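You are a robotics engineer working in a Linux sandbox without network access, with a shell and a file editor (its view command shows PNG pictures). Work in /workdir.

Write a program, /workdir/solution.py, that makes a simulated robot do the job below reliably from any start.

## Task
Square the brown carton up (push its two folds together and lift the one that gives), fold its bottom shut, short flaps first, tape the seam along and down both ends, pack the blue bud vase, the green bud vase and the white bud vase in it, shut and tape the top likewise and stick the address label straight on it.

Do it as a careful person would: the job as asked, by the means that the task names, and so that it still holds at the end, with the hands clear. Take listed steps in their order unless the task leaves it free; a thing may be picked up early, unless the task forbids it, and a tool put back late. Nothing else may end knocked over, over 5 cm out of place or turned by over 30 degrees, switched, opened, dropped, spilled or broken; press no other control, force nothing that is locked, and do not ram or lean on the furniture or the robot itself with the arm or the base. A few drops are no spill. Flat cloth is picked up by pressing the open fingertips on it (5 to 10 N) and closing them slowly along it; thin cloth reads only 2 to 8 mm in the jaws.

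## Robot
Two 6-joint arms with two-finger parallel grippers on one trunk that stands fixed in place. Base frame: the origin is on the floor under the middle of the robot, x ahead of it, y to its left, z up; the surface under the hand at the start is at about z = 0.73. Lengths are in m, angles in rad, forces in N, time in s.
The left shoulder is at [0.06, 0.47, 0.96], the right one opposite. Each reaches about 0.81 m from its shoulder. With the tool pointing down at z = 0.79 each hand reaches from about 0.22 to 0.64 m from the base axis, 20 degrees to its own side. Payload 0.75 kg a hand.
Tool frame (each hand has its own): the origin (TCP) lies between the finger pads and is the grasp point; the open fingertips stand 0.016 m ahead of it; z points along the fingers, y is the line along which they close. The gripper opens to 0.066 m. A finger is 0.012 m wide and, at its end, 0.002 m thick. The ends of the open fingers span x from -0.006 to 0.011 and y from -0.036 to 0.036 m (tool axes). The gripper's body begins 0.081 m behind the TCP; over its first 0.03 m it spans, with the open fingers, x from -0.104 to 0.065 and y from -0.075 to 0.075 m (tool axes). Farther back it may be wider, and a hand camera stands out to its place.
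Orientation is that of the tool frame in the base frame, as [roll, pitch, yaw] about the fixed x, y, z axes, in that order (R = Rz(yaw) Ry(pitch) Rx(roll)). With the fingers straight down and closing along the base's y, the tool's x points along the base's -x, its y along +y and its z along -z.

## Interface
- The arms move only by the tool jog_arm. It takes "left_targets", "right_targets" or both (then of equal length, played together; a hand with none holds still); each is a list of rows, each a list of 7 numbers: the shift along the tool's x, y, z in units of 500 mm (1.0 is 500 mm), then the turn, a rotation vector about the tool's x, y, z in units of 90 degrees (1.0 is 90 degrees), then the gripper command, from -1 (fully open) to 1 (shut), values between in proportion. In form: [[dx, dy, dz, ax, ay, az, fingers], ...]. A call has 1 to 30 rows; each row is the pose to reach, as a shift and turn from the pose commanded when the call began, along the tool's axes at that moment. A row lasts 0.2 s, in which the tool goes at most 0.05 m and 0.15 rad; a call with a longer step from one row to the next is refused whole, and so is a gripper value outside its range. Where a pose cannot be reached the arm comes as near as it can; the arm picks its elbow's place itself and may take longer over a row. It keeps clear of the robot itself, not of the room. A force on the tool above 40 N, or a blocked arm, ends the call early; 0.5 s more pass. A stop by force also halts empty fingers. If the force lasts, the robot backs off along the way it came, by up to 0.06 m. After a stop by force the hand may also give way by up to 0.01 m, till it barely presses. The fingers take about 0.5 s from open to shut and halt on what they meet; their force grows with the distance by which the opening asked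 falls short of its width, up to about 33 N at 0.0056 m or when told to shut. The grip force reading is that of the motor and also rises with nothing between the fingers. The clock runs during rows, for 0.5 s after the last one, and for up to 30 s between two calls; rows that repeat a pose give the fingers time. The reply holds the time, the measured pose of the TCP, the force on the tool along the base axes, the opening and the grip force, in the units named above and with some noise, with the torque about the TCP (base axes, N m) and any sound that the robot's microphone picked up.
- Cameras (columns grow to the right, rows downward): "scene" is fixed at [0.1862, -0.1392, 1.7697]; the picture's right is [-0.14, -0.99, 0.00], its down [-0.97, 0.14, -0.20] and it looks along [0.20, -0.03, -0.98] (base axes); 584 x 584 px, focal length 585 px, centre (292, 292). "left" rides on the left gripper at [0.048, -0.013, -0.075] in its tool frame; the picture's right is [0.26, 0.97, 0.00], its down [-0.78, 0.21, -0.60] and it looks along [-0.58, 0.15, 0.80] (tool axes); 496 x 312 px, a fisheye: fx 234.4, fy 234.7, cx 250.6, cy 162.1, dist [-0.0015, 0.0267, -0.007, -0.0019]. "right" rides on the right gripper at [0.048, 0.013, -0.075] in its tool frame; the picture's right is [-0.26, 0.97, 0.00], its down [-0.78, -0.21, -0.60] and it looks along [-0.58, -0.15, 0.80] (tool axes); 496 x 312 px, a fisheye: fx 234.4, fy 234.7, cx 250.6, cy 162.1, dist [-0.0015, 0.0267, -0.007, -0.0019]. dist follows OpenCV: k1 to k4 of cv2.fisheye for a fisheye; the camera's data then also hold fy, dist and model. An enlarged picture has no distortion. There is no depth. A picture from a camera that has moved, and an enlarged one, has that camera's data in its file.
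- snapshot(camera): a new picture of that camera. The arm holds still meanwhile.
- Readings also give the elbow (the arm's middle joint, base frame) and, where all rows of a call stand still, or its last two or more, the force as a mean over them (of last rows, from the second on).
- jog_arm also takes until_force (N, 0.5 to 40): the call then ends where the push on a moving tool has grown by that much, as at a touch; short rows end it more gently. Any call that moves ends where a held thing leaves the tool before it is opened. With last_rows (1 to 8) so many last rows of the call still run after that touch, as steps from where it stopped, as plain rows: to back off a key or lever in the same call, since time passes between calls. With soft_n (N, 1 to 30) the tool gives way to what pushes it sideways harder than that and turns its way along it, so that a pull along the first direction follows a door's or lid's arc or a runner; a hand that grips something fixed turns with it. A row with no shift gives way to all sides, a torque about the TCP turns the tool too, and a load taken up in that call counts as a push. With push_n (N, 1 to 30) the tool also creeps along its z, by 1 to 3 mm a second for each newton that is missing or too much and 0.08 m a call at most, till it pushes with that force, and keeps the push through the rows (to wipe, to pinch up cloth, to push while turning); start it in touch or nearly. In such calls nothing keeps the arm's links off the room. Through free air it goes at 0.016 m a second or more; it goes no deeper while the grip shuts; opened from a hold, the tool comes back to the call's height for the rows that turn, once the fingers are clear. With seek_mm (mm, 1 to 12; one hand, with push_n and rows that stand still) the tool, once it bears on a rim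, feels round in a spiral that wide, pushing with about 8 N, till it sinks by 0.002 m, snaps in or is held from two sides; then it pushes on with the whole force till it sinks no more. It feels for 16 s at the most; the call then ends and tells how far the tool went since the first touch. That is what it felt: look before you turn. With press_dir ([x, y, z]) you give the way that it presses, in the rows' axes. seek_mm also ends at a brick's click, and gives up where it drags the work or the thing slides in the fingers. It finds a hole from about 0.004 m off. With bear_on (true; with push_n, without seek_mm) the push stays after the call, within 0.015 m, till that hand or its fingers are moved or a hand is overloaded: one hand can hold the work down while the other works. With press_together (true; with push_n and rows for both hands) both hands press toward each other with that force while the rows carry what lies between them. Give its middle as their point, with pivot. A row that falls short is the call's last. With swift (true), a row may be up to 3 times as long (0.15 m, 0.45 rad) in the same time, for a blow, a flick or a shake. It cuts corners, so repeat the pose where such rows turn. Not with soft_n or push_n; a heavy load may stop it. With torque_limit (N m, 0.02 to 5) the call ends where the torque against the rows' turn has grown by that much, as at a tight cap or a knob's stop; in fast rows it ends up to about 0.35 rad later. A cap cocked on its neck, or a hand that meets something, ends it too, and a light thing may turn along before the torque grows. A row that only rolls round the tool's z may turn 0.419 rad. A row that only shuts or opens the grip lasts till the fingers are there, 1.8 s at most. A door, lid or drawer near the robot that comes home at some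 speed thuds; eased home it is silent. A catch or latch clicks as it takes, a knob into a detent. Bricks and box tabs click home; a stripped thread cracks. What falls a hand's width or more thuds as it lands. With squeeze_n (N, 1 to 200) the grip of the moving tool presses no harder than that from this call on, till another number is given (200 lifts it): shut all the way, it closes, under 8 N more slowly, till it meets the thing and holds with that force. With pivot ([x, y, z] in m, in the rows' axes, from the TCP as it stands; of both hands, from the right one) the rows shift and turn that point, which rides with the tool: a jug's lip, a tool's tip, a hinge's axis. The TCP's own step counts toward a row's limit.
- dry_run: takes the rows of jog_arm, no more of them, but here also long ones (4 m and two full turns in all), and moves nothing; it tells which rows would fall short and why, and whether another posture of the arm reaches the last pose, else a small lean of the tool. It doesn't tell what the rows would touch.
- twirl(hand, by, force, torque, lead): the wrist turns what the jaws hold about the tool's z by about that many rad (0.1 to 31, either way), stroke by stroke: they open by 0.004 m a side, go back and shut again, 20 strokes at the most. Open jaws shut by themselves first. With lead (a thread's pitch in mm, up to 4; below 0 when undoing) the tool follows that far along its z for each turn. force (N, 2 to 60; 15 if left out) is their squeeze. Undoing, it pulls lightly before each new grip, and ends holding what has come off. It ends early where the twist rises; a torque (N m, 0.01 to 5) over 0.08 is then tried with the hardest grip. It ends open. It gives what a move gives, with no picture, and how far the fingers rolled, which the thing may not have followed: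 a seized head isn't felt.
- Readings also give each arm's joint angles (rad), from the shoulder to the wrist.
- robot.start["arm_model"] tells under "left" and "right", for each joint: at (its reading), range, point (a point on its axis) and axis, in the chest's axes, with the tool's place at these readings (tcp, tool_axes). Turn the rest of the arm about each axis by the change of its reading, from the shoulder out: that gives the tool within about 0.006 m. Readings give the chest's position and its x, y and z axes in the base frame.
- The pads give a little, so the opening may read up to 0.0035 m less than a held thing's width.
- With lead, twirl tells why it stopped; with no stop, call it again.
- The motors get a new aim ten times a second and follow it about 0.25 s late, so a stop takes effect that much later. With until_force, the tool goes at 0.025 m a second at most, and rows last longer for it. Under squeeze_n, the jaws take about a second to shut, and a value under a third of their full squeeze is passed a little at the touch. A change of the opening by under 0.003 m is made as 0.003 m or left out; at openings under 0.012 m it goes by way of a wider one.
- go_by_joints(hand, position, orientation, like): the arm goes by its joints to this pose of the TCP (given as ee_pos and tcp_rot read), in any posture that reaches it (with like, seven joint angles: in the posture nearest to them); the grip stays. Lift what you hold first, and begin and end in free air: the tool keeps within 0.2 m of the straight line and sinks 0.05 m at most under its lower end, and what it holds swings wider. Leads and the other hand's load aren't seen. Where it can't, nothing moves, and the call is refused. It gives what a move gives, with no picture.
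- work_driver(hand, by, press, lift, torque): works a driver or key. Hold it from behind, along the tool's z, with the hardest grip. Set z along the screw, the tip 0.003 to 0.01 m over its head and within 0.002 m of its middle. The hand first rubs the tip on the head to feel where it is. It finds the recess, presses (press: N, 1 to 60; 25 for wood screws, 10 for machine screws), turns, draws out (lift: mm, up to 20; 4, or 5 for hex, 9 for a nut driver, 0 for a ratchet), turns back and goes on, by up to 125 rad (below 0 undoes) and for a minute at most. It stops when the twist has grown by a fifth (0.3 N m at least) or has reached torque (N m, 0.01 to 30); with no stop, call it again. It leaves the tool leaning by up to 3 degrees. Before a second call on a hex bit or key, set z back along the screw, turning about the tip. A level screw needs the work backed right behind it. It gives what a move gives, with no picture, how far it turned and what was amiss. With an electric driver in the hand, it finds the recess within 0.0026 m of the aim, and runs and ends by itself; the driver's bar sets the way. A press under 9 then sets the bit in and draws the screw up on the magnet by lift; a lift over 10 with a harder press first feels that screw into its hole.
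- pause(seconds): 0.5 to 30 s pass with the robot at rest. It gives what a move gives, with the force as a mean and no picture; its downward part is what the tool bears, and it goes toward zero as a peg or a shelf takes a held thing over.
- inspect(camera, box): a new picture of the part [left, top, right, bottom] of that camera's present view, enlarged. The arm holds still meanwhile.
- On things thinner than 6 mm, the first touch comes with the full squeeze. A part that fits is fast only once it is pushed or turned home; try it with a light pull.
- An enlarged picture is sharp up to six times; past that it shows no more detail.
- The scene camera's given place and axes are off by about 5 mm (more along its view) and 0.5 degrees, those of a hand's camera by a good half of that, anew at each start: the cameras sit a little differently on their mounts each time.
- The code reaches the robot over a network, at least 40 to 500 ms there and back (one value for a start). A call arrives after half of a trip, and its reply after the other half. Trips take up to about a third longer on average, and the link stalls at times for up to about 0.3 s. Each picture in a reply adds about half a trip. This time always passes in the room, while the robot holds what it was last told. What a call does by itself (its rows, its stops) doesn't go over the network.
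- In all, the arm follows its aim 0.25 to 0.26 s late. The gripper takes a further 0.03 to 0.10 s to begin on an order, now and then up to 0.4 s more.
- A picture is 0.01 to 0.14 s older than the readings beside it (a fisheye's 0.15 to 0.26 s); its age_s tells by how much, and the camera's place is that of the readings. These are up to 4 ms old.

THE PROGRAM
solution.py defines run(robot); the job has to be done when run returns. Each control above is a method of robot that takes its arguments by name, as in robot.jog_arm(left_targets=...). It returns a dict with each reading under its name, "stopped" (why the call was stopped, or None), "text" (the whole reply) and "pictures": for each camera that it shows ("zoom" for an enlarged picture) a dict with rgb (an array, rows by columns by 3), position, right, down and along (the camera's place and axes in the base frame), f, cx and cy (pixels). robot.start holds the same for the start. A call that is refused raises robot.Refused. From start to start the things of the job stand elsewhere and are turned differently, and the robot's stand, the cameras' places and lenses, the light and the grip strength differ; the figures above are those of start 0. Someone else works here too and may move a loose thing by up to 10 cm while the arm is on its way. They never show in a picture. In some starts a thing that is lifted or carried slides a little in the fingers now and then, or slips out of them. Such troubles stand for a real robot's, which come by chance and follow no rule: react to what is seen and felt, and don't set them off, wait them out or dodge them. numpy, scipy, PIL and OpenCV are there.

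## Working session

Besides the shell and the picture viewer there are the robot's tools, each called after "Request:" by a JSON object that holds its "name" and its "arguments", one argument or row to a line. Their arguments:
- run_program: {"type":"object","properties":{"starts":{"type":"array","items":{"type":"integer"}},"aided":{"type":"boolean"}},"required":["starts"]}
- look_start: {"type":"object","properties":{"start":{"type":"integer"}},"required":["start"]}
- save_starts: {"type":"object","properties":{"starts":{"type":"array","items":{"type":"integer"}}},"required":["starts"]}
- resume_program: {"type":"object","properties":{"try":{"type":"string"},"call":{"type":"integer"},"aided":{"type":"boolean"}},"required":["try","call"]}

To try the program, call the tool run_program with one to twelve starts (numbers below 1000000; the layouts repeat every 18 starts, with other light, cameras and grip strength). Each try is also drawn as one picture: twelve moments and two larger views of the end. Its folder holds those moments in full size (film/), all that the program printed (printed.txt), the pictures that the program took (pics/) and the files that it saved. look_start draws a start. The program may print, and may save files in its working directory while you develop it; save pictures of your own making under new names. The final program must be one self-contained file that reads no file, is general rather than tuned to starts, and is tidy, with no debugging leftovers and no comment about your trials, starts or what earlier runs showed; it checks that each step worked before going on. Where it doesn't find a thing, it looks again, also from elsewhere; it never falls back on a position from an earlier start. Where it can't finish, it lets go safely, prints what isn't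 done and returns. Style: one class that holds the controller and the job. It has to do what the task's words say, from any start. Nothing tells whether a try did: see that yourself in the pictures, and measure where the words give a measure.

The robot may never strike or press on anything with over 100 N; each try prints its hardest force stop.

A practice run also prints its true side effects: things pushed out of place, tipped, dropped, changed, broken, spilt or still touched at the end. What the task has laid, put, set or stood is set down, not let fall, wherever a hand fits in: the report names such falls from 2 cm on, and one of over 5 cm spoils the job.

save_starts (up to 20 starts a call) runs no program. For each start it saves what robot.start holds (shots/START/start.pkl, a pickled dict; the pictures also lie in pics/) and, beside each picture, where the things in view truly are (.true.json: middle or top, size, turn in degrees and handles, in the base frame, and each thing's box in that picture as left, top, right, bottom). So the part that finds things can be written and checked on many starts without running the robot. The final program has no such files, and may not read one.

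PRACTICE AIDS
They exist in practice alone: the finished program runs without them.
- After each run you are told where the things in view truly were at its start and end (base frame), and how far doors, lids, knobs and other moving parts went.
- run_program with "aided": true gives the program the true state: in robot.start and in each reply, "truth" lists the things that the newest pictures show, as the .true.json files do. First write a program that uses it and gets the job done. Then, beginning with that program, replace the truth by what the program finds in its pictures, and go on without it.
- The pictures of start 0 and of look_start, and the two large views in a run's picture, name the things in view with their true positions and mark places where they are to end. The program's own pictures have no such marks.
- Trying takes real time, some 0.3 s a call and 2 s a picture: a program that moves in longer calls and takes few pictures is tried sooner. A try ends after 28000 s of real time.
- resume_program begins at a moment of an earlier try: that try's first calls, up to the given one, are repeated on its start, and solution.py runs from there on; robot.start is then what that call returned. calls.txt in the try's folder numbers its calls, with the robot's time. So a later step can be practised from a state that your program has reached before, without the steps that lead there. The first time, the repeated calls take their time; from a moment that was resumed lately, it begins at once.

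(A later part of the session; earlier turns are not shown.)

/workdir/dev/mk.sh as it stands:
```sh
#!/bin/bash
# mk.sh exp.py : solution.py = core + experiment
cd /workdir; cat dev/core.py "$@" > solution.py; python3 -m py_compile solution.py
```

```bash
cd /workdir/src; cat 1_base.py
```

```text
"""Squares a flat carton, shuts and tapes its bottom, packs three vases, shuts and tapes its top and labels it.

The carton's frame has its origin in the middle of the carton, x along the seam toward the near end,
y toward the front wall (the right arm's side) and z along the tube.
"""
import itertools

import cv2
import numpy as np
from scipy.optimize import least_squares
from scipy.spatial.distance import cdist
from scipy.spatial.transform import Rotation

DEG = np.pi / 180
X, Y, Z = np.eye(3)
SIDES = ('left', 'right')
TABLE = 0.73

# Arms
SIGN = {'left': -1.0, 'right': 1.0}
SHOULDER = {'left': np.array([0.06, 0.47, 0.96]), 'right': np.array([0.06, -0.47, 0.96])}
UPPER_ARM, ELBOW_BEND, FOREARM, HAND = 0.30594, 0.1962, 0.3, 0.1997
JOINT_LOW = np.array([-3.054, -1.815, 0.035, -3.054, -1.8326, -3.054])
JOINT_HIGH = np.array([3.054, 1.2217, 3.1067, 3.054, 2.199, 3.054])
JOINT_FRICTION = np.array([0.0025, 0.018, 0.008, 0.0035, 0.004, 0.0035])
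JOINT_STIFFNESS = np.array([140.0, 265, 227, 50, 50, 15])
TIP, WIDE = 0.016, 0.066

# Carton: half of its inner length and width, half heights at the long and short hinges, flap and card
HALF_L, HALF_W, LONG_H, SHORT_H, FLAP, CARD = 0.1, 0.065, 0.048, 0.0445, 0.066, 0.0035
FLAT_SKEW = 2 * DEG


# ---------------------------------------------------------------- geometry

def spin(axis, angle):
    """Rotation about a base axis; an array of angles gives an array of rotations."""
    i, j = (axis + 1) % 3, (axis + 2) % 3
    R = np.zeros(np.shape(angle) + (3, 3))
    R[..., axis, axis] = 1
    R[..., i, i] = R[..., j, j] = np.cos(angle)
    R[..., j, i] = np.sin(angle)
    R[..., i, j] = -R[..., j, i]
    return R


def pose(position, R=np.eye(3)):
    T = np.zeros(np.shape(R)[:-2] + (4, 4))
    T[..., :3, :3], T[..., :3, 3], T[..., 3, 3] = R, position, 1
    return T


def level(x, y, z, yaw):
    return pose([x, y, z], spin(2, yaw))


def inverse(T):
    return pose(-T[:3, :3].T @ T[:3, 3], T[:3, :3].T)


def apply(T, points):
    """Points given in the frame T (or in each of an array of frames), in the frame that T is given in."""
    points = np.asarray(points, float)
    if T.ndim == 2:
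        return points @ T[:3, :3].T + T[:3, 3]
    return points @ T[:, :3, :3].transpose(0, 2, 1) + T[:, None, :3, 3]


def shifted(T, offset):
    return pose(T[:3, 3] + offset, T[:3, :3])


def twist(vector):
    """The pose for a shift and a rotation vector."""
    return pose(vector[:3], Rotation.from_rotvec(vector[3:]).as_matrix())


def rotation_vector(R):
    return Rotation.from_matrix(R).as_rotvec()


def norm(v):
    return np.linalg.norm(v, axis=-1)


def unit(v):
    return np.asarray(v, float) / (norm(v)[..., None] + 1e-12)


def wrap(angle):
    return (angle + np.pi) % (2 * np.pi) - np.pi


def bearing(v):
    return np.arctan2(v[1], v[0])


def toward(heading):
    return np.array([np.cos(heading), np.sin(heading), 0.0])


def apart(A, B):
    """Distance and angle between two poses."""
    return norm(A[:3, 3] - B[:3, 3]), np.arccos(np.clip((np.sum(A[:3, :3] * B[:3, :3]) - 1) / 2, -1, 1))


def between(A, B, count):
    """So many poses on the straight way from A to B, B being the last."""
    parts = np.arange(1, count + 1)[:, None] / count
    turns = Rotation.from_rotvec(parts * rotation_vector(A[:3, :3].T @ B[:3, :3])).as_matrix()
    return list(pose(A[:3, 3] + parts * (B[:3, 3] - A[:3, 3]), A[:3, :3] @ turns))


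def tool(heading, pitch, roll=0.0):
    """Orientation of a tool that points toward a heading, pitch degrees below level; at roll 0 its camera is under it."""
    return spin(2, heading) @ spin(1, (90 + pitch) * DEG) @ spin(2, roll * DEG)


def tip_at(point, R, x=0.003, y=0.0):
    """Tool pose that brings the spot (x, y) of the fingers' end to a point."""
    return pose(np.asarray(point) - R @ [x, y, TIP], R)


def tip_of(T, x=0.003, y=0.0):
    return apply(T, [x, y, TIP])


# ---------------------------------------------------------------- kinematics

def chain(side, q):
    """Tool pose, elbow, wrist and joint axes of a posture, or of an array of postures."""
    s, q = SIGN[side], np.asarray(q).T
    waist = spin(2, s * q[0])
    elbow = SHOULDER[side] + (waist @ spin(1, q[1] + ELBOW_BEND))[..., 2] * UPPER_ARM
    fore = waist @ spin(1, q[1] + q[2])
    wrist = elbow + fore[..., 2] * FOREARM
    rolled = fore @ spin(2, s * q[3])
    R = rolled @ spin(1, q[4]) @ spin(2, s * q[5])
    axes = [s * waist[..., 2], waist[..., 1], waist[..., 1], s * fore[..., 2], rolled[..., 1], s * R[..., 2]]
    return pose(wrist + R[..., 2] * HAND, R), elbow, wrist, np.array(axes)


def forward(side, q):
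    return chain(side, q)[0]


def postures(side, T):
    """The joint angles that give a tool pose: with the wrist bent either way, or none."""
    wrist = T[:3, 3] - HAND * T[:3, 2] - SHOULDER[side]
    cosine = (wrist @ wrist - UPPER_ARM ** 2 - FOREARM ** 2) / (2 * UPPER_ARM * FOREARM)
    if abs(cosine) > 0.975:
        return []
    s, waist, bend = SIGN[side], bearing(wrist), np.arccos(cosine)
    shoulder = (np.arctan2(norm(wrist[:2]), wrist[2]) - ELBOW_BEND
                - np.arctan2(FOREARM * np.sin(bend), UPPER_ARM + FOREARM * cosine))
    M = (spin(2, waist) @ spin(1, shoulder + bend + ELBOW_BEND)).T @ T[:3, :3]
    a, b, c = np.arctan2(M[1, 2], M[0, 2]), np.arccos(np.clip(M[2, 2], -1, 1)), np.arctan2(M[2, 1], -M[2, 0])
    arm = [s * waist, shoulder, bend + ELBOW_BEND]
    return [np.array(arm + [s * a, b, s * c]), np.array(arm + [s * wrap(a + np.pi), -b, s * wrap(c + np.pi)])]


def give(side, q, force, load):
    """How far the soft joints yield to the arm's weight, to a push with that force and to a load (mass, centre)."""
    T, elbow, wrist, axes = chain(side, q)
    pivots = np.array([SHOULDER[side], SHOULDER[side], elbow, wrist, wrist, wrist])
    upper, fore, hand = elbow - SHOULDER[side], wrist - elbow, T[:3, 3] - wrist
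    arms = np.array([0 * Z, 0.068 * upper + 0.034 * fore + 0.035 * hand, 0.02 * fore + 0.008 * hand,
                     0.055 * hand, 0.04 * hand, 0 * Z])
    moments = np.cross(T[:3, 3] - pivots, force) + np.cross(apply(T, load[1]) - pivots, 9.81 * load[0] * Z)
    return np.sum(axes * (np.cross(arms, Z) + moments / JOINT_STIFFNESS[:, None]), axis=1)


def grid(*ranges):
    return np.array(list(itertools.product(*ranges)), float)


def hand_points(side, opening):
    """Points on the outside of a hand, in its tool frame."""
    half = 500 * opening
    fingers = [grid(x, (-y - half, -half, half, y + half), [z])
               for x, y, z in (((-1, 7), 2, 16), ((-10, 12), 10, 0), ((-19, 19), 24, -24), ((-28, 28), 32, -50))]
    rail = [grid((-20, 20), (-76, -52, 52, 76), (-70, -98)), grid((-40, 30), (-26, 0, 26), (-70, -98))]
    camera = grid((42, 65), (4 * SIGN[side], 24 * SIGN[side]), (-68, -92))
    housing = grid((-112, -80, -50), (-28, 0, 28), (-94, -134))
    wrist = grid((-32, 32), (-32, 32), (-134, -165, -200, -230))
    return np.vstack(fingers + rail + [camera, housing, wrist]) / 1000


HAND_BALLS = np.array([[0, 0, -0.025], [0, -0.045, -0.085], [0, 0.045, -0.085], [-0.08, 0, -0.114],
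                       [0.053, 0, -0.08], [0, 0, -0.14], [0, 0, -0.2]])
BALL_RADII = np.array([0.045, 0.045, 0.045, 0.047, 0.03, 0.05, 0.05] + [0.05] * 5 + [0.06] * 4)


def arm_balls(side, q):
    """Centres of the balls that cover an arm, for an array of postures."""
    T, elbow, wrist, _ = chain(side, q)
    fore = [wrist + (elbow - wrist) * part for part in (0.2, 0.4, 0.6, 0.8, 1.0)]
    upper = [elbow + (SHOULDER[side] - elbow) * part for part in (0.25, 0.5, 0.75, 1.0)]
    return np.concatenate([apply(T, HAND_BALLS), np.stack(fore + upper, axis=1)], axis=1)


def block_distance(block, points):
    """Distance of points from a block (pose, half sizes); negative inside it."""
    over = np.abs((points - block[0][:3, 3]) @ block[0][:3, :3]) - block[1]
    return norm(np.maximum(over, 0)) + np.minimum(over.max(axis=-1), 0)
```

```bash
cd /workdir/src; cat 2_models.py 3_vision.py; cat mk.sh t_util.py t1.py
```

```text
# ---------------------------------------------------------------- shapes of the things, each a list of convex solids

CUBE = grid((0, 1), (0, 1), (0, 1))
RING = np.array([toward(angle) for angle in np.arange(20) * np.pi / 10])
VASE_HEIGHT, VASE_RADIUS, BOARD_TOP, LABEL_Z = 0.07, 0.0265, TABLE + 0.012, TABLE + 0.075
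LABEL_HALF = np.array([0.051, 0.03, 0.0001])
BOARD_HALF = np.array([0.095, 0.085, 0.006])
GUN_Z = TABLE + 0.029
GUN_HUB, GUN_HANDLE = np.array([-0.106, 0.06, 0.0]), np.array([-0.231, 0.0335, 0.0])


def brick(centre, half):
    return np.asarray(centre) + (2 * CUBE - 1) * half


def drum(centre, *rings):
    """A round solid through the rings (radius, height)."""
    return np.vstack([centre + RING * radius + Z * height for radius, height in rings])


def placed(T, solids):
    return [apply(T, solid) for solid in solids]


def carton(skew, upper, lower):
    """Walls and flaps in the carton's frame; the flaps' angles, inward, go near, front, far, back."""
    u, v = X * HALF_L, toward(skew) * HALF_W
    corners, solids = [u - v, u + v, v - u, -u - v, u - v], []
    for k in range(4):
        start, edge, height = corners[k], corners[k + 1] - corners[k], LONG_H if k % 2 else SHORT_H
        along = edge / np.hypot(edge[0], edge[1])
        out = np.array([along[1], -along[0], 0])
        solids.append(start - Z * height + CUBE @ [edge, 2 * height * Z, out * CARD])
        for up, angle in ((Z, upper[k]), (-Z, lower[k])):
            reach, face = up * np.cos(angle) - out * np.sin(angle), out * np.cos(angle) + up * np.sin(angle)
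            hinge = start + along * 0.004 + (out - face) * CARD / 2 + up * height
            solids.append(hinge + CUBE @ [edge - along * 0.008, reach * FLAP, face * CARD])
    return solids


def lying(x, y, yaw, skew):
    """Frame of a carton that lies on a long wall; its upper flaps are those toward the robot."""
    return pose([x, y, TABLE + CARD + HALF_W * np.sin(skew)], spin(2, yaw) @ spin(0, np.pi / 2))


FLAT_CARTON = carton(FLAT_SKEW, np.zeros(4), np.zeros(4))


def flat_shape(p):
    return placed(lying(*p, FLAT_SKEW), FLAT_CARTON)


def tube_shape(p):
    return placed(lying(*p), carton(p[3], np.zeros(4), np.zeros(4)))


def board_shape(p):
    return placed(level(p[0], p[1], TABLE + BOARD_HALF[2], p[2]), [brick(0 * Z, BOARD_HALF)])


def label_shape(p):
    return placed(level(p[0], p[1], LABEL_Z, p[2]), [brick(0 * Z, LABEL_HALF)])


# The red parts of the tape gun. Its frame lies in the roller, x toward the nose, z out of the hub.
GUN_RED = [drum(GUN_HUB, (0.037, 0.02), (0.037, 0.025)), brick(GUN_HANDLE, [0.063, 0.0095, 0.013])]


def gun_shape(p):
    return placed(level(p[0], p[1], GUN_Z, p[2]), GUN_RED)


# ---------------------------------------------------------------- pictures

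def project(view, points):
    d = points - view['position']
    x, y, z = d @ view['right'], d @ view['down'], d @ view['along']
    if view.get('model') == 'fisheye':
        r = np.hypot(x, y) + 1e-12
        angle = np.arctan2(r, z)
        scale = angle * np.polyval([*view['dist'][::-1], 1], np.minimum(angle, 1.3) ** 2) / r
    else:
        scale = 1 / np.maximum(z, 1e-3)
    return np.stack([view['cx'] + view['f'] * x * scale, view['cy'] + view.get('fy', view['f']) * y * scale], axis=-1)


def moved(view, T):
    """The view with its camera carried along by the motion T."""
    axes = {name: T[:3, :3] @ view[name] for name in ('right', 'down', 'along')}
    return dict(view, position=apply(T, view['position']), **axes)


def sample(image, pixels):
    """Values of a one-channel image at these pixels; NaN outside it."""
    flat = np.asarray(pixels, np.float32).reshape(-1, 2) - 0.5
    padded = np.resize(flat, (len(flat) // 1000 + 1, 1000, 2))
    values = cv2.remap(image, padded, None, cv2.INTER_LINEAR, borderMode=cv2.BORDER_CONSTANT, borderValue=np.nan)
    return values.ravel()[:len(flat)].reshape(np.shape(pixels)[:-1])


def table_colour(view):
    """The colour that the bare table has in a camera, scaled to a mean of one; None where it shows too little of it."""
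    pixels = project(view, grid(np.linspace(0.3, 0.6, 30), np.linspace(-0.7, 0.15, 70), [TABLE]))
    colours = np.stack([sample(view['rgb'][..., k].astype(np.float32), pixels) for k in range(3)], axis=1) + 4
    colours = colours[np.isfinite(colours[:, 0]) & (colours.max(axis=1) < 255) & (colours.min(axis=1) > 60)]
    if len(colours) < 100:
        return None
    colours = colours[colours[:, 2] > 0.85 * np.percentile(colours[:, 2], 95)]
    return np.median(colours / colours.mean(axis=1, keepdims=True), axis=0)


def tint_maps(rgb, white):
    """For each colour of the job, how much of it each pixel has, from 0 to 1; NaN on the dark grey robot."""
    image = (cv2.GaussianBlur(rgb.astype(np.float32), (0, 0), 0.7) + 4) / white.astype(np.float32)
    r, g, b = np.log(image).transpose(2, 0, 1)
    light = image.mean(axis=2) / np.percentile(image.mean(axis=2), 92)
    grey = (light < 0.45) & (r - b < 0.13) & (np.abs(g - r) < 0.25) & (b - g < 0.35)
    robot = cv2.dilate(cv2.morphologyEx(grey.astype(np.uint8), cv2.MORPH_OPEN, np.ones((3, 3))), np.ones((5, 5))) > 0
    maps = {'brown': (r - b) / 0.34, 'wood': (r - b) / 0.17, 'red': (r - g - 0.45) / 0.45, 'tape': (r - b - 0.5) / 0.35,
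            'blue': (b - r - 0.15) / 0.5, 'green': (g - r - 0.08) / 0.25}
    maps = {name: np.where(robot & (name in ('brown', 'wood')), np.nan, np.clip(value, 0, 1)).astype(np.float32)
            for name, value in maps.items()}
    maps['wood'] -= np.clip((r - b - 0.24) / 0.08, 0, 1)
    maps['white'] = (np.clip(light, 0, 1) * np.clip(1 - (np.abs(r - b + 0.1) - 0.1) / 0.25, 0, 1)).astype(np.float32)
    maps['dark'] = np.clip((0.6 - light) / 0.3, 0, 1).astype(np.float32)
    maps['channels'] = [np.ascontiguousarray(channel) for channel in (r, g, b)]
    return maps


def rim(view, solid):
    """Indices of a convex solid's corners along its outline in a view."""
    rays = solid - view['position']
    axis = unit(rays.mean(axis=0))
    across = unit(np.cross(axis, view['down']))
    plane = rays @ np.array([across, np.cross(axis, across)]).T / np.maximum(rays @ axis, 1e-3)[:, None]
    return cv2.convexHull((1000 * plane).astype(np.float32), returnPoints=False).ravel()


def outline(view, solids, spacing):
    """Spots on the joint outline of solids: weights on their corners, pixels and outward normals."""
    corners, first = np.vstack(solids), 0
    cover = np.zeros((2 * view['rgb'].shape[0], 2 * view['rgb'].shape[1]), np.uint8)
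    weights, pixels, normals = [], [], []
    for solid in solids:
        ring = rim(view, solid) + first
        ends, first = np.roll(ring, -1), first + len(solid)
        lengths = norm(corners[ends] - corners[ring])
        counts = np.ceil(lengths / spacing).astype(int)
        edge = np.repeat(np.arange(len(ring)), counts)
        part = np.concatenate([(np.arange(n) + 0.5) / n for n in counts])
        spots = np.zeros((len(edge), len(corners)))
        spots[np.arange(len(edge)), ring[edge]], spots[np.arange(len(edge)), ends[edge]] = 1 - part, part
        at = project(view, spots @ corners)
        tangent = unit(project(view, spots @ corners + 0.01 * (corners[ends] - corners[ring])[edge]) - at)
        normal = tangent[:, ::-1] * [1, -1]
        normal *= np.sign(np.sum((at - at.mean(axis=0)) * normal))
        hull = cv2.convexHull(np.clip(2 * np.vstack([at, project(view, corners[ring])]), -4e3, 4e3).astype(np.int32))
        cv2.fillConvexPoly(cover, hull, 1)
        long = lengths[edge] > min(0.005, lengths.max() / 2)
        weights, pixels, normals = weights + [spots[long]], pixels + [at[long]], normals + [normal[long]]
    weights, pixels, normals = np.vstack(weights), np.vstack(pixels), np.vstack(normals)
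    cover = cover.astype(np.float32)
    bare = (sample(cover, 2 * (pixels + 1.5 * normals)) < 0.5) & (sample(cover, 2 * (pixels + 4 * normals)) < 0.5)
    return weights[bare], pixels[bare], normals[bare]


def find_edges(view, tint, solids, reach, spacing=0.008):
    """Where the tint really ends, within reach (m) of each outline spot; also the share of spots in view that found it."""
    weights, pixels, normals = outline(view, solids, spacing)
    span = np.clip(reach * view['f'] / norm(np.vstack(solids).mean(axis=0) - view['position']), 2, 40)
    steps = np.arange(-span, span + 0.1, 0.25)
    line = pixels[:, None] + steps[None, :, None] * normals[:, None]
    image, side = view['maps'][tint], 1.5 * normals[:, None]
    drop = sample(image, line - side) - sample(image, line + side)
    seen = np.isfinite(drop[:, len(steps) // 2])
    drop = np.nan_to_num(drop)
    best = (drop * (1 - 0.4 * np.abs(steps) / span)).argmax(axis=1)
    near = drop * (np.abs(steps - steps[best][:, None]) <= 2)
    peak = np.maximum(near - 0.6 * near.max(axis=1, keepdims=True), 0) + 1e-9
    found = pixels + (peak @ steps / peak.sum(axis=1))[:, None] * normals
    good = seen & (near.max(axis=1) > 0.3)
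    return {'weights': weights[good], 'pixels': found[good], 'normals': normals[good], 'seen': int(seen.sum())}


def edge_errors(view, corners, edges):
    """How far (mm) the outline lies from the edges found."""
    points = edges['weights'] @ corners
    pixels = np.sum((project(view, points) - edges['pixels']) * edges['normals'], axis=1)
    return pixels * norm(points - view['position']) * 1000 / view['f']


def refine(views, tint, shape, guess, spread, reaches=(0.012, 0.006, 0.003)):
    """Fits a shape's numbers to its outline in the views. Gives them, the share of the outline that fits and its spots."""
    guess, spread = np.asarray(guess, float), np.asarray(spread, float)
    p = guess
    for reach in reaches:
        edges = [find_edges(view, tint, shape(p), reach) for view in views]

        def errors(numbers):
            corners = np.vstack(shape(numbers))
            return np.concatenate([edge_errors(*pair, found) for found, pair in zip(edges, itertools.product(views, [corners]))]
                                  + [3 * (numbers - guess) / spread])

        fit = least_squares(errors, p, x_scale=spread, loss='cauchy', f_scale=250 * reach, max_nfev=10)
        p = fit.x
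    hits = int(np.sum(np.abs(fit.fun[:-len(p)]) < 2))
    return p, hits / max(1, sum(found['seen'] for found in edges)), hits


def seek(views, tint, shape, guess, reach, turns, cell=0.004, bonus=None):
    """Tries a shape at every place within reach of a guess (x, y, yaw, ...) and every turn; gives the best and its score."""
    guess = np.asarray(guess, float)
    corners = np.vstack(shape(guess))
    height, band = corners[:, 2].mean(), max(3, round(0.02 / cell)) | 1
    half = int((1.5 * norm(corners[:, :2] - guess[:2]).max() + 0.03) / cell)
    slack = int(reach / cell)
    axis = np.arange(-half - slack, half + slack + 1) * cell
    plane = np.stack(np.broadcast_arrays(guess[0] + axis, guess[1] + axis[:, None], height), axis=-1)
    images = [np.nan_to_num(2 * sample(view['maps'][tint], project(view, plane)) - 1) for view in views]
    best = (-np.inf, guess)
    for turn in turns:
        p = guess + turn * (np.arange(len(guess)) == 2)
        score, solids = 0, shape(p)
        for view, image in zip(views, images):
            inside = np.zeros((2 * half + 1, 2 * half + 1), np.uint8)
            for solid in solids:
                rays = solid - view['position']
                hit = view['position'] + rays * ((height - view['position'][2]) / np.minimum(rays[:, 2:], -0.02))
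                cv2.fillConvexPoly(inside, cv2.convexHull(np.round((hit[:, :2] - guess[:2]) / cell + half).astype(np.int32)), 1)
            kernel = np.ones((band, band))
            core, around = inside.astype(np.float32), (cv2.dilate(inside, kernel) - inside).astype(np.float32)
            core -= 0.7 * cv2.erode(inside, kernel)
            score = score + cv2.matchTemplate(image, core / core.sum() - around / max(around.sum(), 1), cv2.TM_CCORR) / 2
        _, top, _, spot = cv2.minMaxLoc(score / len(views))
        if top > best[0]:
            p[:2] += (np.array(spot) - slack) * cell
            best = (top, p)
    return best[1], best[0]


#!/bin/bash
# mk.sh [dev file]: builds solution.py (final when no argument)
cd /workdir/src; cat [0-8]_*.py > lib.py
if [ -n "$1" ]; then cat lib.py dev.py "$1" > ../solution.py; else cat lib.py 9_main.py > ../solution.py; fi
python3 -m py_compile ../solution.py
import sys,pickle,time,glob,json
sys.path.insert(0,'/workdir/dev')
from lay import things
sys.path.insert(0,'/workdir/src')
from lib import *
np.set_printoptions(precision=3,suppress=True,linewidth=200)
def prep(p,white=None):
    p=dict(p); 
    for k in('position','right','down','along'): p[k]=np.array(p[k])
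    p['maps']=tint_maps(p['rgb'],table_colour(p) if white is None else white); return p
def draw(view,solids_list,crop=None):
    im=np.ascontiguousarray(view['rgb'][:,:,::-1])
    for solids in solids_list:
        for u in outline(view,solids,0.008)[1]: cv2.circle(im,(int(u[0]),int(u[1])),1,(255,0,255),-1)
    return im
def tile(ims,cols,w,out='/workdir/view/a.png'):
    ims=[cv2.resize(i,(w,int(w*i.shape[0]/i.shape[1])),interpolation=cv2.INTER_AREA) for i in ims]; rows=[]
    for k in range(0,len(ims),cols):
        r=ims[k:k+cols]; h=max(i.shape[0] for i in r); row=np.zeros((h,w*cols,3),np.uint8)
        for j,i in enumerate(r): row[:i.shape[0],j*w:(j+1)*w]=i
        rows.append(row)
    cv2.imwrite(out,np.vstack(rows))
STARTS=list(range(18))+list(range(1001,1021))
from t_util import *
for s in STARTS:
    v=prep(pickle.load(open(f'../shots/{s}/start.pkl','rb'))['pictures']['scene']); T=things(s); t0=time.time()
    c=T['brown carton']; C=np.array(c['centre'][:2])+0.065*toward(c['yaw']*DEG)[:2]
    p,sc=seek([v],'brown',flat_shape,[0.42,-0.22,-np.pi/2],0.28,np.arange(-90,90,4)*DEG,0.006)
    p,share,n=refine([v],'brown',flat_shape,p,[0.02,0.02,0.1]); out=f'{s} carton {np.round((p[:2]-C)*1000)} {p[2]/DEG-c["yaw"]:.1f} sc{sc:.2f} sh{share:.2f} n{n}'
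    b=T['vase board']; p,sc=seek([v],'wood',board_shape,[0.38,0.08,0],0.2,np.arange(0,180,5)*DEG); p,share,n=refine([v],'wood',board_shape,p,[0.02,0.02,0.1])
    out+=f' | board {np.round((p[:2]-b["centre"][:2])*1000)} {wrap(2*(p[2]-b["yaw"]*DEG))/2/DEG:.0f} sc{sc:.2f} sh{share:.2f}'
    print(out,'%.1fs'%(time.time()-t0))
```

```bash
cd /workdir; sed -n 1,135p dev/core.py | cut -c1-220 | head -150
```

```text
import numpy as np, cv2, pickle, os
from scipy.spatial.transform import Rotation as Rot
np.set_printoptions(precision=4, suppress=True, linewidth=200)
SIDES=('left','right')
SIGN={'left':-1.0,'right':1.0}
SHOULDER={'left':np.array([0.06,0.47,0.96]),'right':np.array([0.06,-0.47,0.96])}
UPPER,BEND,FORE,HAND=0.30594,0.1962,0.3,0.1997
QMIN=np.array([-3.054,-1.815,0.035,-3.054,-1.8326,-3.054]); QMAX=np.array([3.054,1.2217,3.1067,3.054,2.199,3.054])
def rx(a): c,s=np.cos(a),np.sin(a); return np.array([[1,0,0],[0,c,-s],[0,s,c]])
def ry(a): c,s=np.cos(a),np.sin(a); return np.array([[c,0,s],[0,1,0],[-s,0,c]])
def rz(a): c,s=np.cos(a),np.sin(a); return np.array([[c,-s,0],[s,c,0],[0,0,1]])
def pose(p,R=None):
    T=np.eye(4); T[:3,3]=p
    if R is not None: T[:3,:3]=R
    return T
def inv(T):
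    return pose(-T[:3,:3].T@T[:3,3],T[:3,:3].T)
def unit(v): v=np.asarray(v,float); return v/np.linalg.norm(v)
def wrap(a): return (a+np.pi)%(2*np.pi)-np.pi
def rotvec(R): return Rot.from_matrix(R).as_rotvec()
def rot(v): return Rot.from_rotvec(v).as_matrix()
def frame(z,x=None,y=None):
    z=unit(z)
    if x is not None:
        x=unit(x-np.dot(x,z)*z); y=np.cross(z,x)
    else:
        y=unit(y-np.dot(y,z)*z); x=np.cross(y,z)
    return np.column_stack([x,y,z])
DOWN=np.diag([-1.0,1,-1])
def down(yaw=0.0): return rz(yaw)@DOWN
def chain(side,q):
    s=SIGN[side]; R1=rz(s*q[0]); P0=SHOULDER[side]
    E=P0+R1@ry(q[1]+BEND)@[0,0,UPPER]
    R3=R1@ry(q[1]+q[2]); W=E+R3[:,2]*FORE
    R4=R3@rz(s*q[3]); R=R4@ry(q[4])@rz(s*q[5])
    axes=[s*R1[:,2],R1[:,1],R1[:,1],s*R3[:,2],R4[:,1],s*R[:,2]]
    return pose(W+R[:,2]*HAND,R),[P0,P0,E,W,W,W],axes
def fk(side,q): return chain(side,q)[0]
def jac(side,q):
    T,P,A=chain(side,q)
    return np.array([np.r_[np.cross(a,T[:3,3]-p),a] for p,a in zip(P,A)]).T
def ik_all(side,T):
    s=SIGN[side]; W=T[:3,3]-HAND*T[:3,2]-SHOULDER[side]
    h=np.arctan2(W[1],W[0]); r=np.hypot(W[0],W[1]); d=np.hypot(r,W[2])
    c=(d*d-UPPER**2-FORE**2)/(2*UPPER*FORE)
    if abs(c)>1: return []
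    e=np.arccos(c)
    q2=np.arctan2(r,W[2])-np.arctan2(FORE*np.sin(e),UPPER+FORE*np.cos(e))-BEND; q3=e+BEND
    M=(rz(h)@ry(q2+q3)).T@T[:3,:3]
    b=np.arccos(np.clip(M[2,2],-1,1)); a=np.arctan2(M[1,2],M[0,2]); g=np.arctan2(M[2,1],-M[2,0])
    return [np.array([s*h,q2,q3,s*a,b,s*g]),np.array([s*h,q2,q3,s*wrap(a+np.pi),-b,s*wrap(g+np.pi)])]
def ik(side,T,near):
    c=ik_all(side,T)
    if not c: return None
    for q in c:
        for j in (3,5): q[j]=near[j]+wrap(q[j]-near[j])
    return min(c,key=lambda q:np.abs(q-near).sum())
def blend(A,B,t):
    return pose(A[:3,3]+(B[:3,3]-A[:3,3])*t,A[:3,:3]@rot(rotvec(A[:3,:3].T@B[:3,:3])*t))
def gap(A,B): return np.linalg.norm(A[:3,3]-B[:3,3]),np.linalg.norm(rotvec(A[:3,:3].T@B[:3,:3]))
def shifted(T,d): return pose(T[:3,3]+d,T[:3,:3])

class Lab:
    def __init__(self,robot):
        self.robot=robot; self.log=[]; self.truth={}; self.pics=[]
        self.T={}; self.q={}; self.F={}; self.open={}
        r=robot.start
        if 'left_ee_pos' not in r: r=robot.pause(seconds=0.5)
        self.read(r)
        self.cmd={s:self.T[s].copy() for s in SIDES}
        self.grip={s:-1.0 for s in SIDES}
    def read(self,r):
        self.last=r; self.time=r.get('time',getattr(self,'time',0))
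        for s in SIDES:
            if s+'_ee_pos' in r:
                self.T[s]=pose(r[s+'_ee_pos'],Rot.from_euler('xyz',r[s+'_tcp_rot']).as_matrix())
                self.q[s]=np.delete(np.array(r[s+'_joint angles']),2)
                self.F[s]=np.r_[r.get(s+'_mean force',r[s+'_force']),r[s+'_wrist_torque']]
                self.open[s]=r[s+'_opening']
        if r.get('truth'):
            self.things=r['truth']
            for t in r['truth']: self.truth[t['name']]=t
        return r
    def note(self,kind):
        self.log.append(dict(kind=kind,cmd={s:self.cmd[s].copy() for s in SIDES},r={k:v for k,v in self.last.items() if k!='pictures'}))
    def play(self,paths,grips=None,**opt):
        n=max(len(p) for p in paths.values()); grips=grips or {}
        for i in range(0,n,30):
            args={}; end={}
            for s,p in paths.items():
                p=list(p)+[p[-1]]*(n-len(p)); g=grips.get(s,self.grip[s]); Ci=inv(self.cmd[s]); rows=[]
                for T in p[i:i+30]:
                    D=Ci@T; rows.append([float(v) for v in np.r_[D[:3,3]/0.5,rotvec(D[:3,:3])/(np.pi/2),g]]); end[s]=T
                args[s+'_targets']=rows; self.grip[s]=g
            r=self.read(self.robot.jog_arm(**args,**opt))
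            for s in end: self.cmd[s]=end[s].copy()
            self.note('jog')
            if 'heard' in r['text'] and i+30<n: print('   >>',[l for l in r['text'].split('\n') if 'heard' in l])
            if r['stopped']:
                self.stopped(r,list(end)); return r
        return r
    def stopped(self,r,sides):
        for s in sides: self.cmd[s]=self.T[s].copy()
    def line(self,A,B,step=0.03,turn=0.13):
        d,a=gap(A,B); n=max(1,int(np.ceil(max(d/step,a/turn))))
        return [blend(A,B,(i+1)/n) for i in range(n)]
    def move(self,step=0.03,turn=0.13,grips=None,opt={},**goals):
        paths={}
        for s,G in goals.items():
            G=G if isinstance(G,list) else [G]; p=[]; A=self.cmd[s]
            for B in G: p+=self.line(A,B,step,turn); A=B
            paths[s]=p
        return self.play(paths,grips,**opt)
    def fingers(self,s,g,**opt): return self.play({s:[self.cmd[s]]*2},{s:g},**opt)
    def snap(self,cam,tag=''):
        r=self.read(self.robot.snapshot(camera=cam)); p=r['pictures'][cam]
        self.pics.append(dict(p,tag=tag,cam=cam,T=dict(self.T),q=dict(self.q),truth=r.get('truth'))); return p
    def zoom(self,cam,box,tag=''):
        r=self.read(self.robot.inspect(camera=cam,box=[int(b) for b in box])); p=r['pictures']['zoom']
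        self.pics.append(dict(p,tag=tag,cam=cam+'z',T=dict(self.T),q=dict(self.q),truth=r.get('truth'))); return p
    def zoom_at(self,P,half=0.15,tag=''):
        c=self.scene; u=project(c,P)[0]; h=half*c['f']/np.dot(np.array(P)-c['position'],c['along'])
        u=np.clip(u,h,584-h)
        return self.zoom('scene',[u[0]-h,u[1]-h,u[0]+h,u[1]+h],tag)
    def save(self):
        pickle.dump(dict(log=self.log,pics=self.pics),open('lab.pkl','wb'))
def project(c,P):
    d=np.atleast_2d(P)-c['position']; x,y,z=d@c['right'],d@c['down'],d@c['along']
    if c.get('model')=='fisheye':
        r=np.hypot(x,y)+1e-12; t=np.arctan2(r,z); k=c['dist']; td=t*(1+k[0]*t**2+k[1]*t**4+k[2]*t**6+k[3]*t**8)
        return np.column_stack([c['cx']+c['f']*td*x/r,c['cy']+c['fy']*td*y/r])
    return np.column_stack([c['cx']+c['f']*x/z,c['cy']+c['f']*y/z])
def rays(c,uv):
    uv=np.atleast_2d(np.asarray(uv,float)); x=(uv[:,0]-c['cx'])/c['f']; y=(uv[:,1]-c['cy'])/c.get('fy',c['f']); z=np.ones_like(x)
    if c.get('model')=='fisheye':
```

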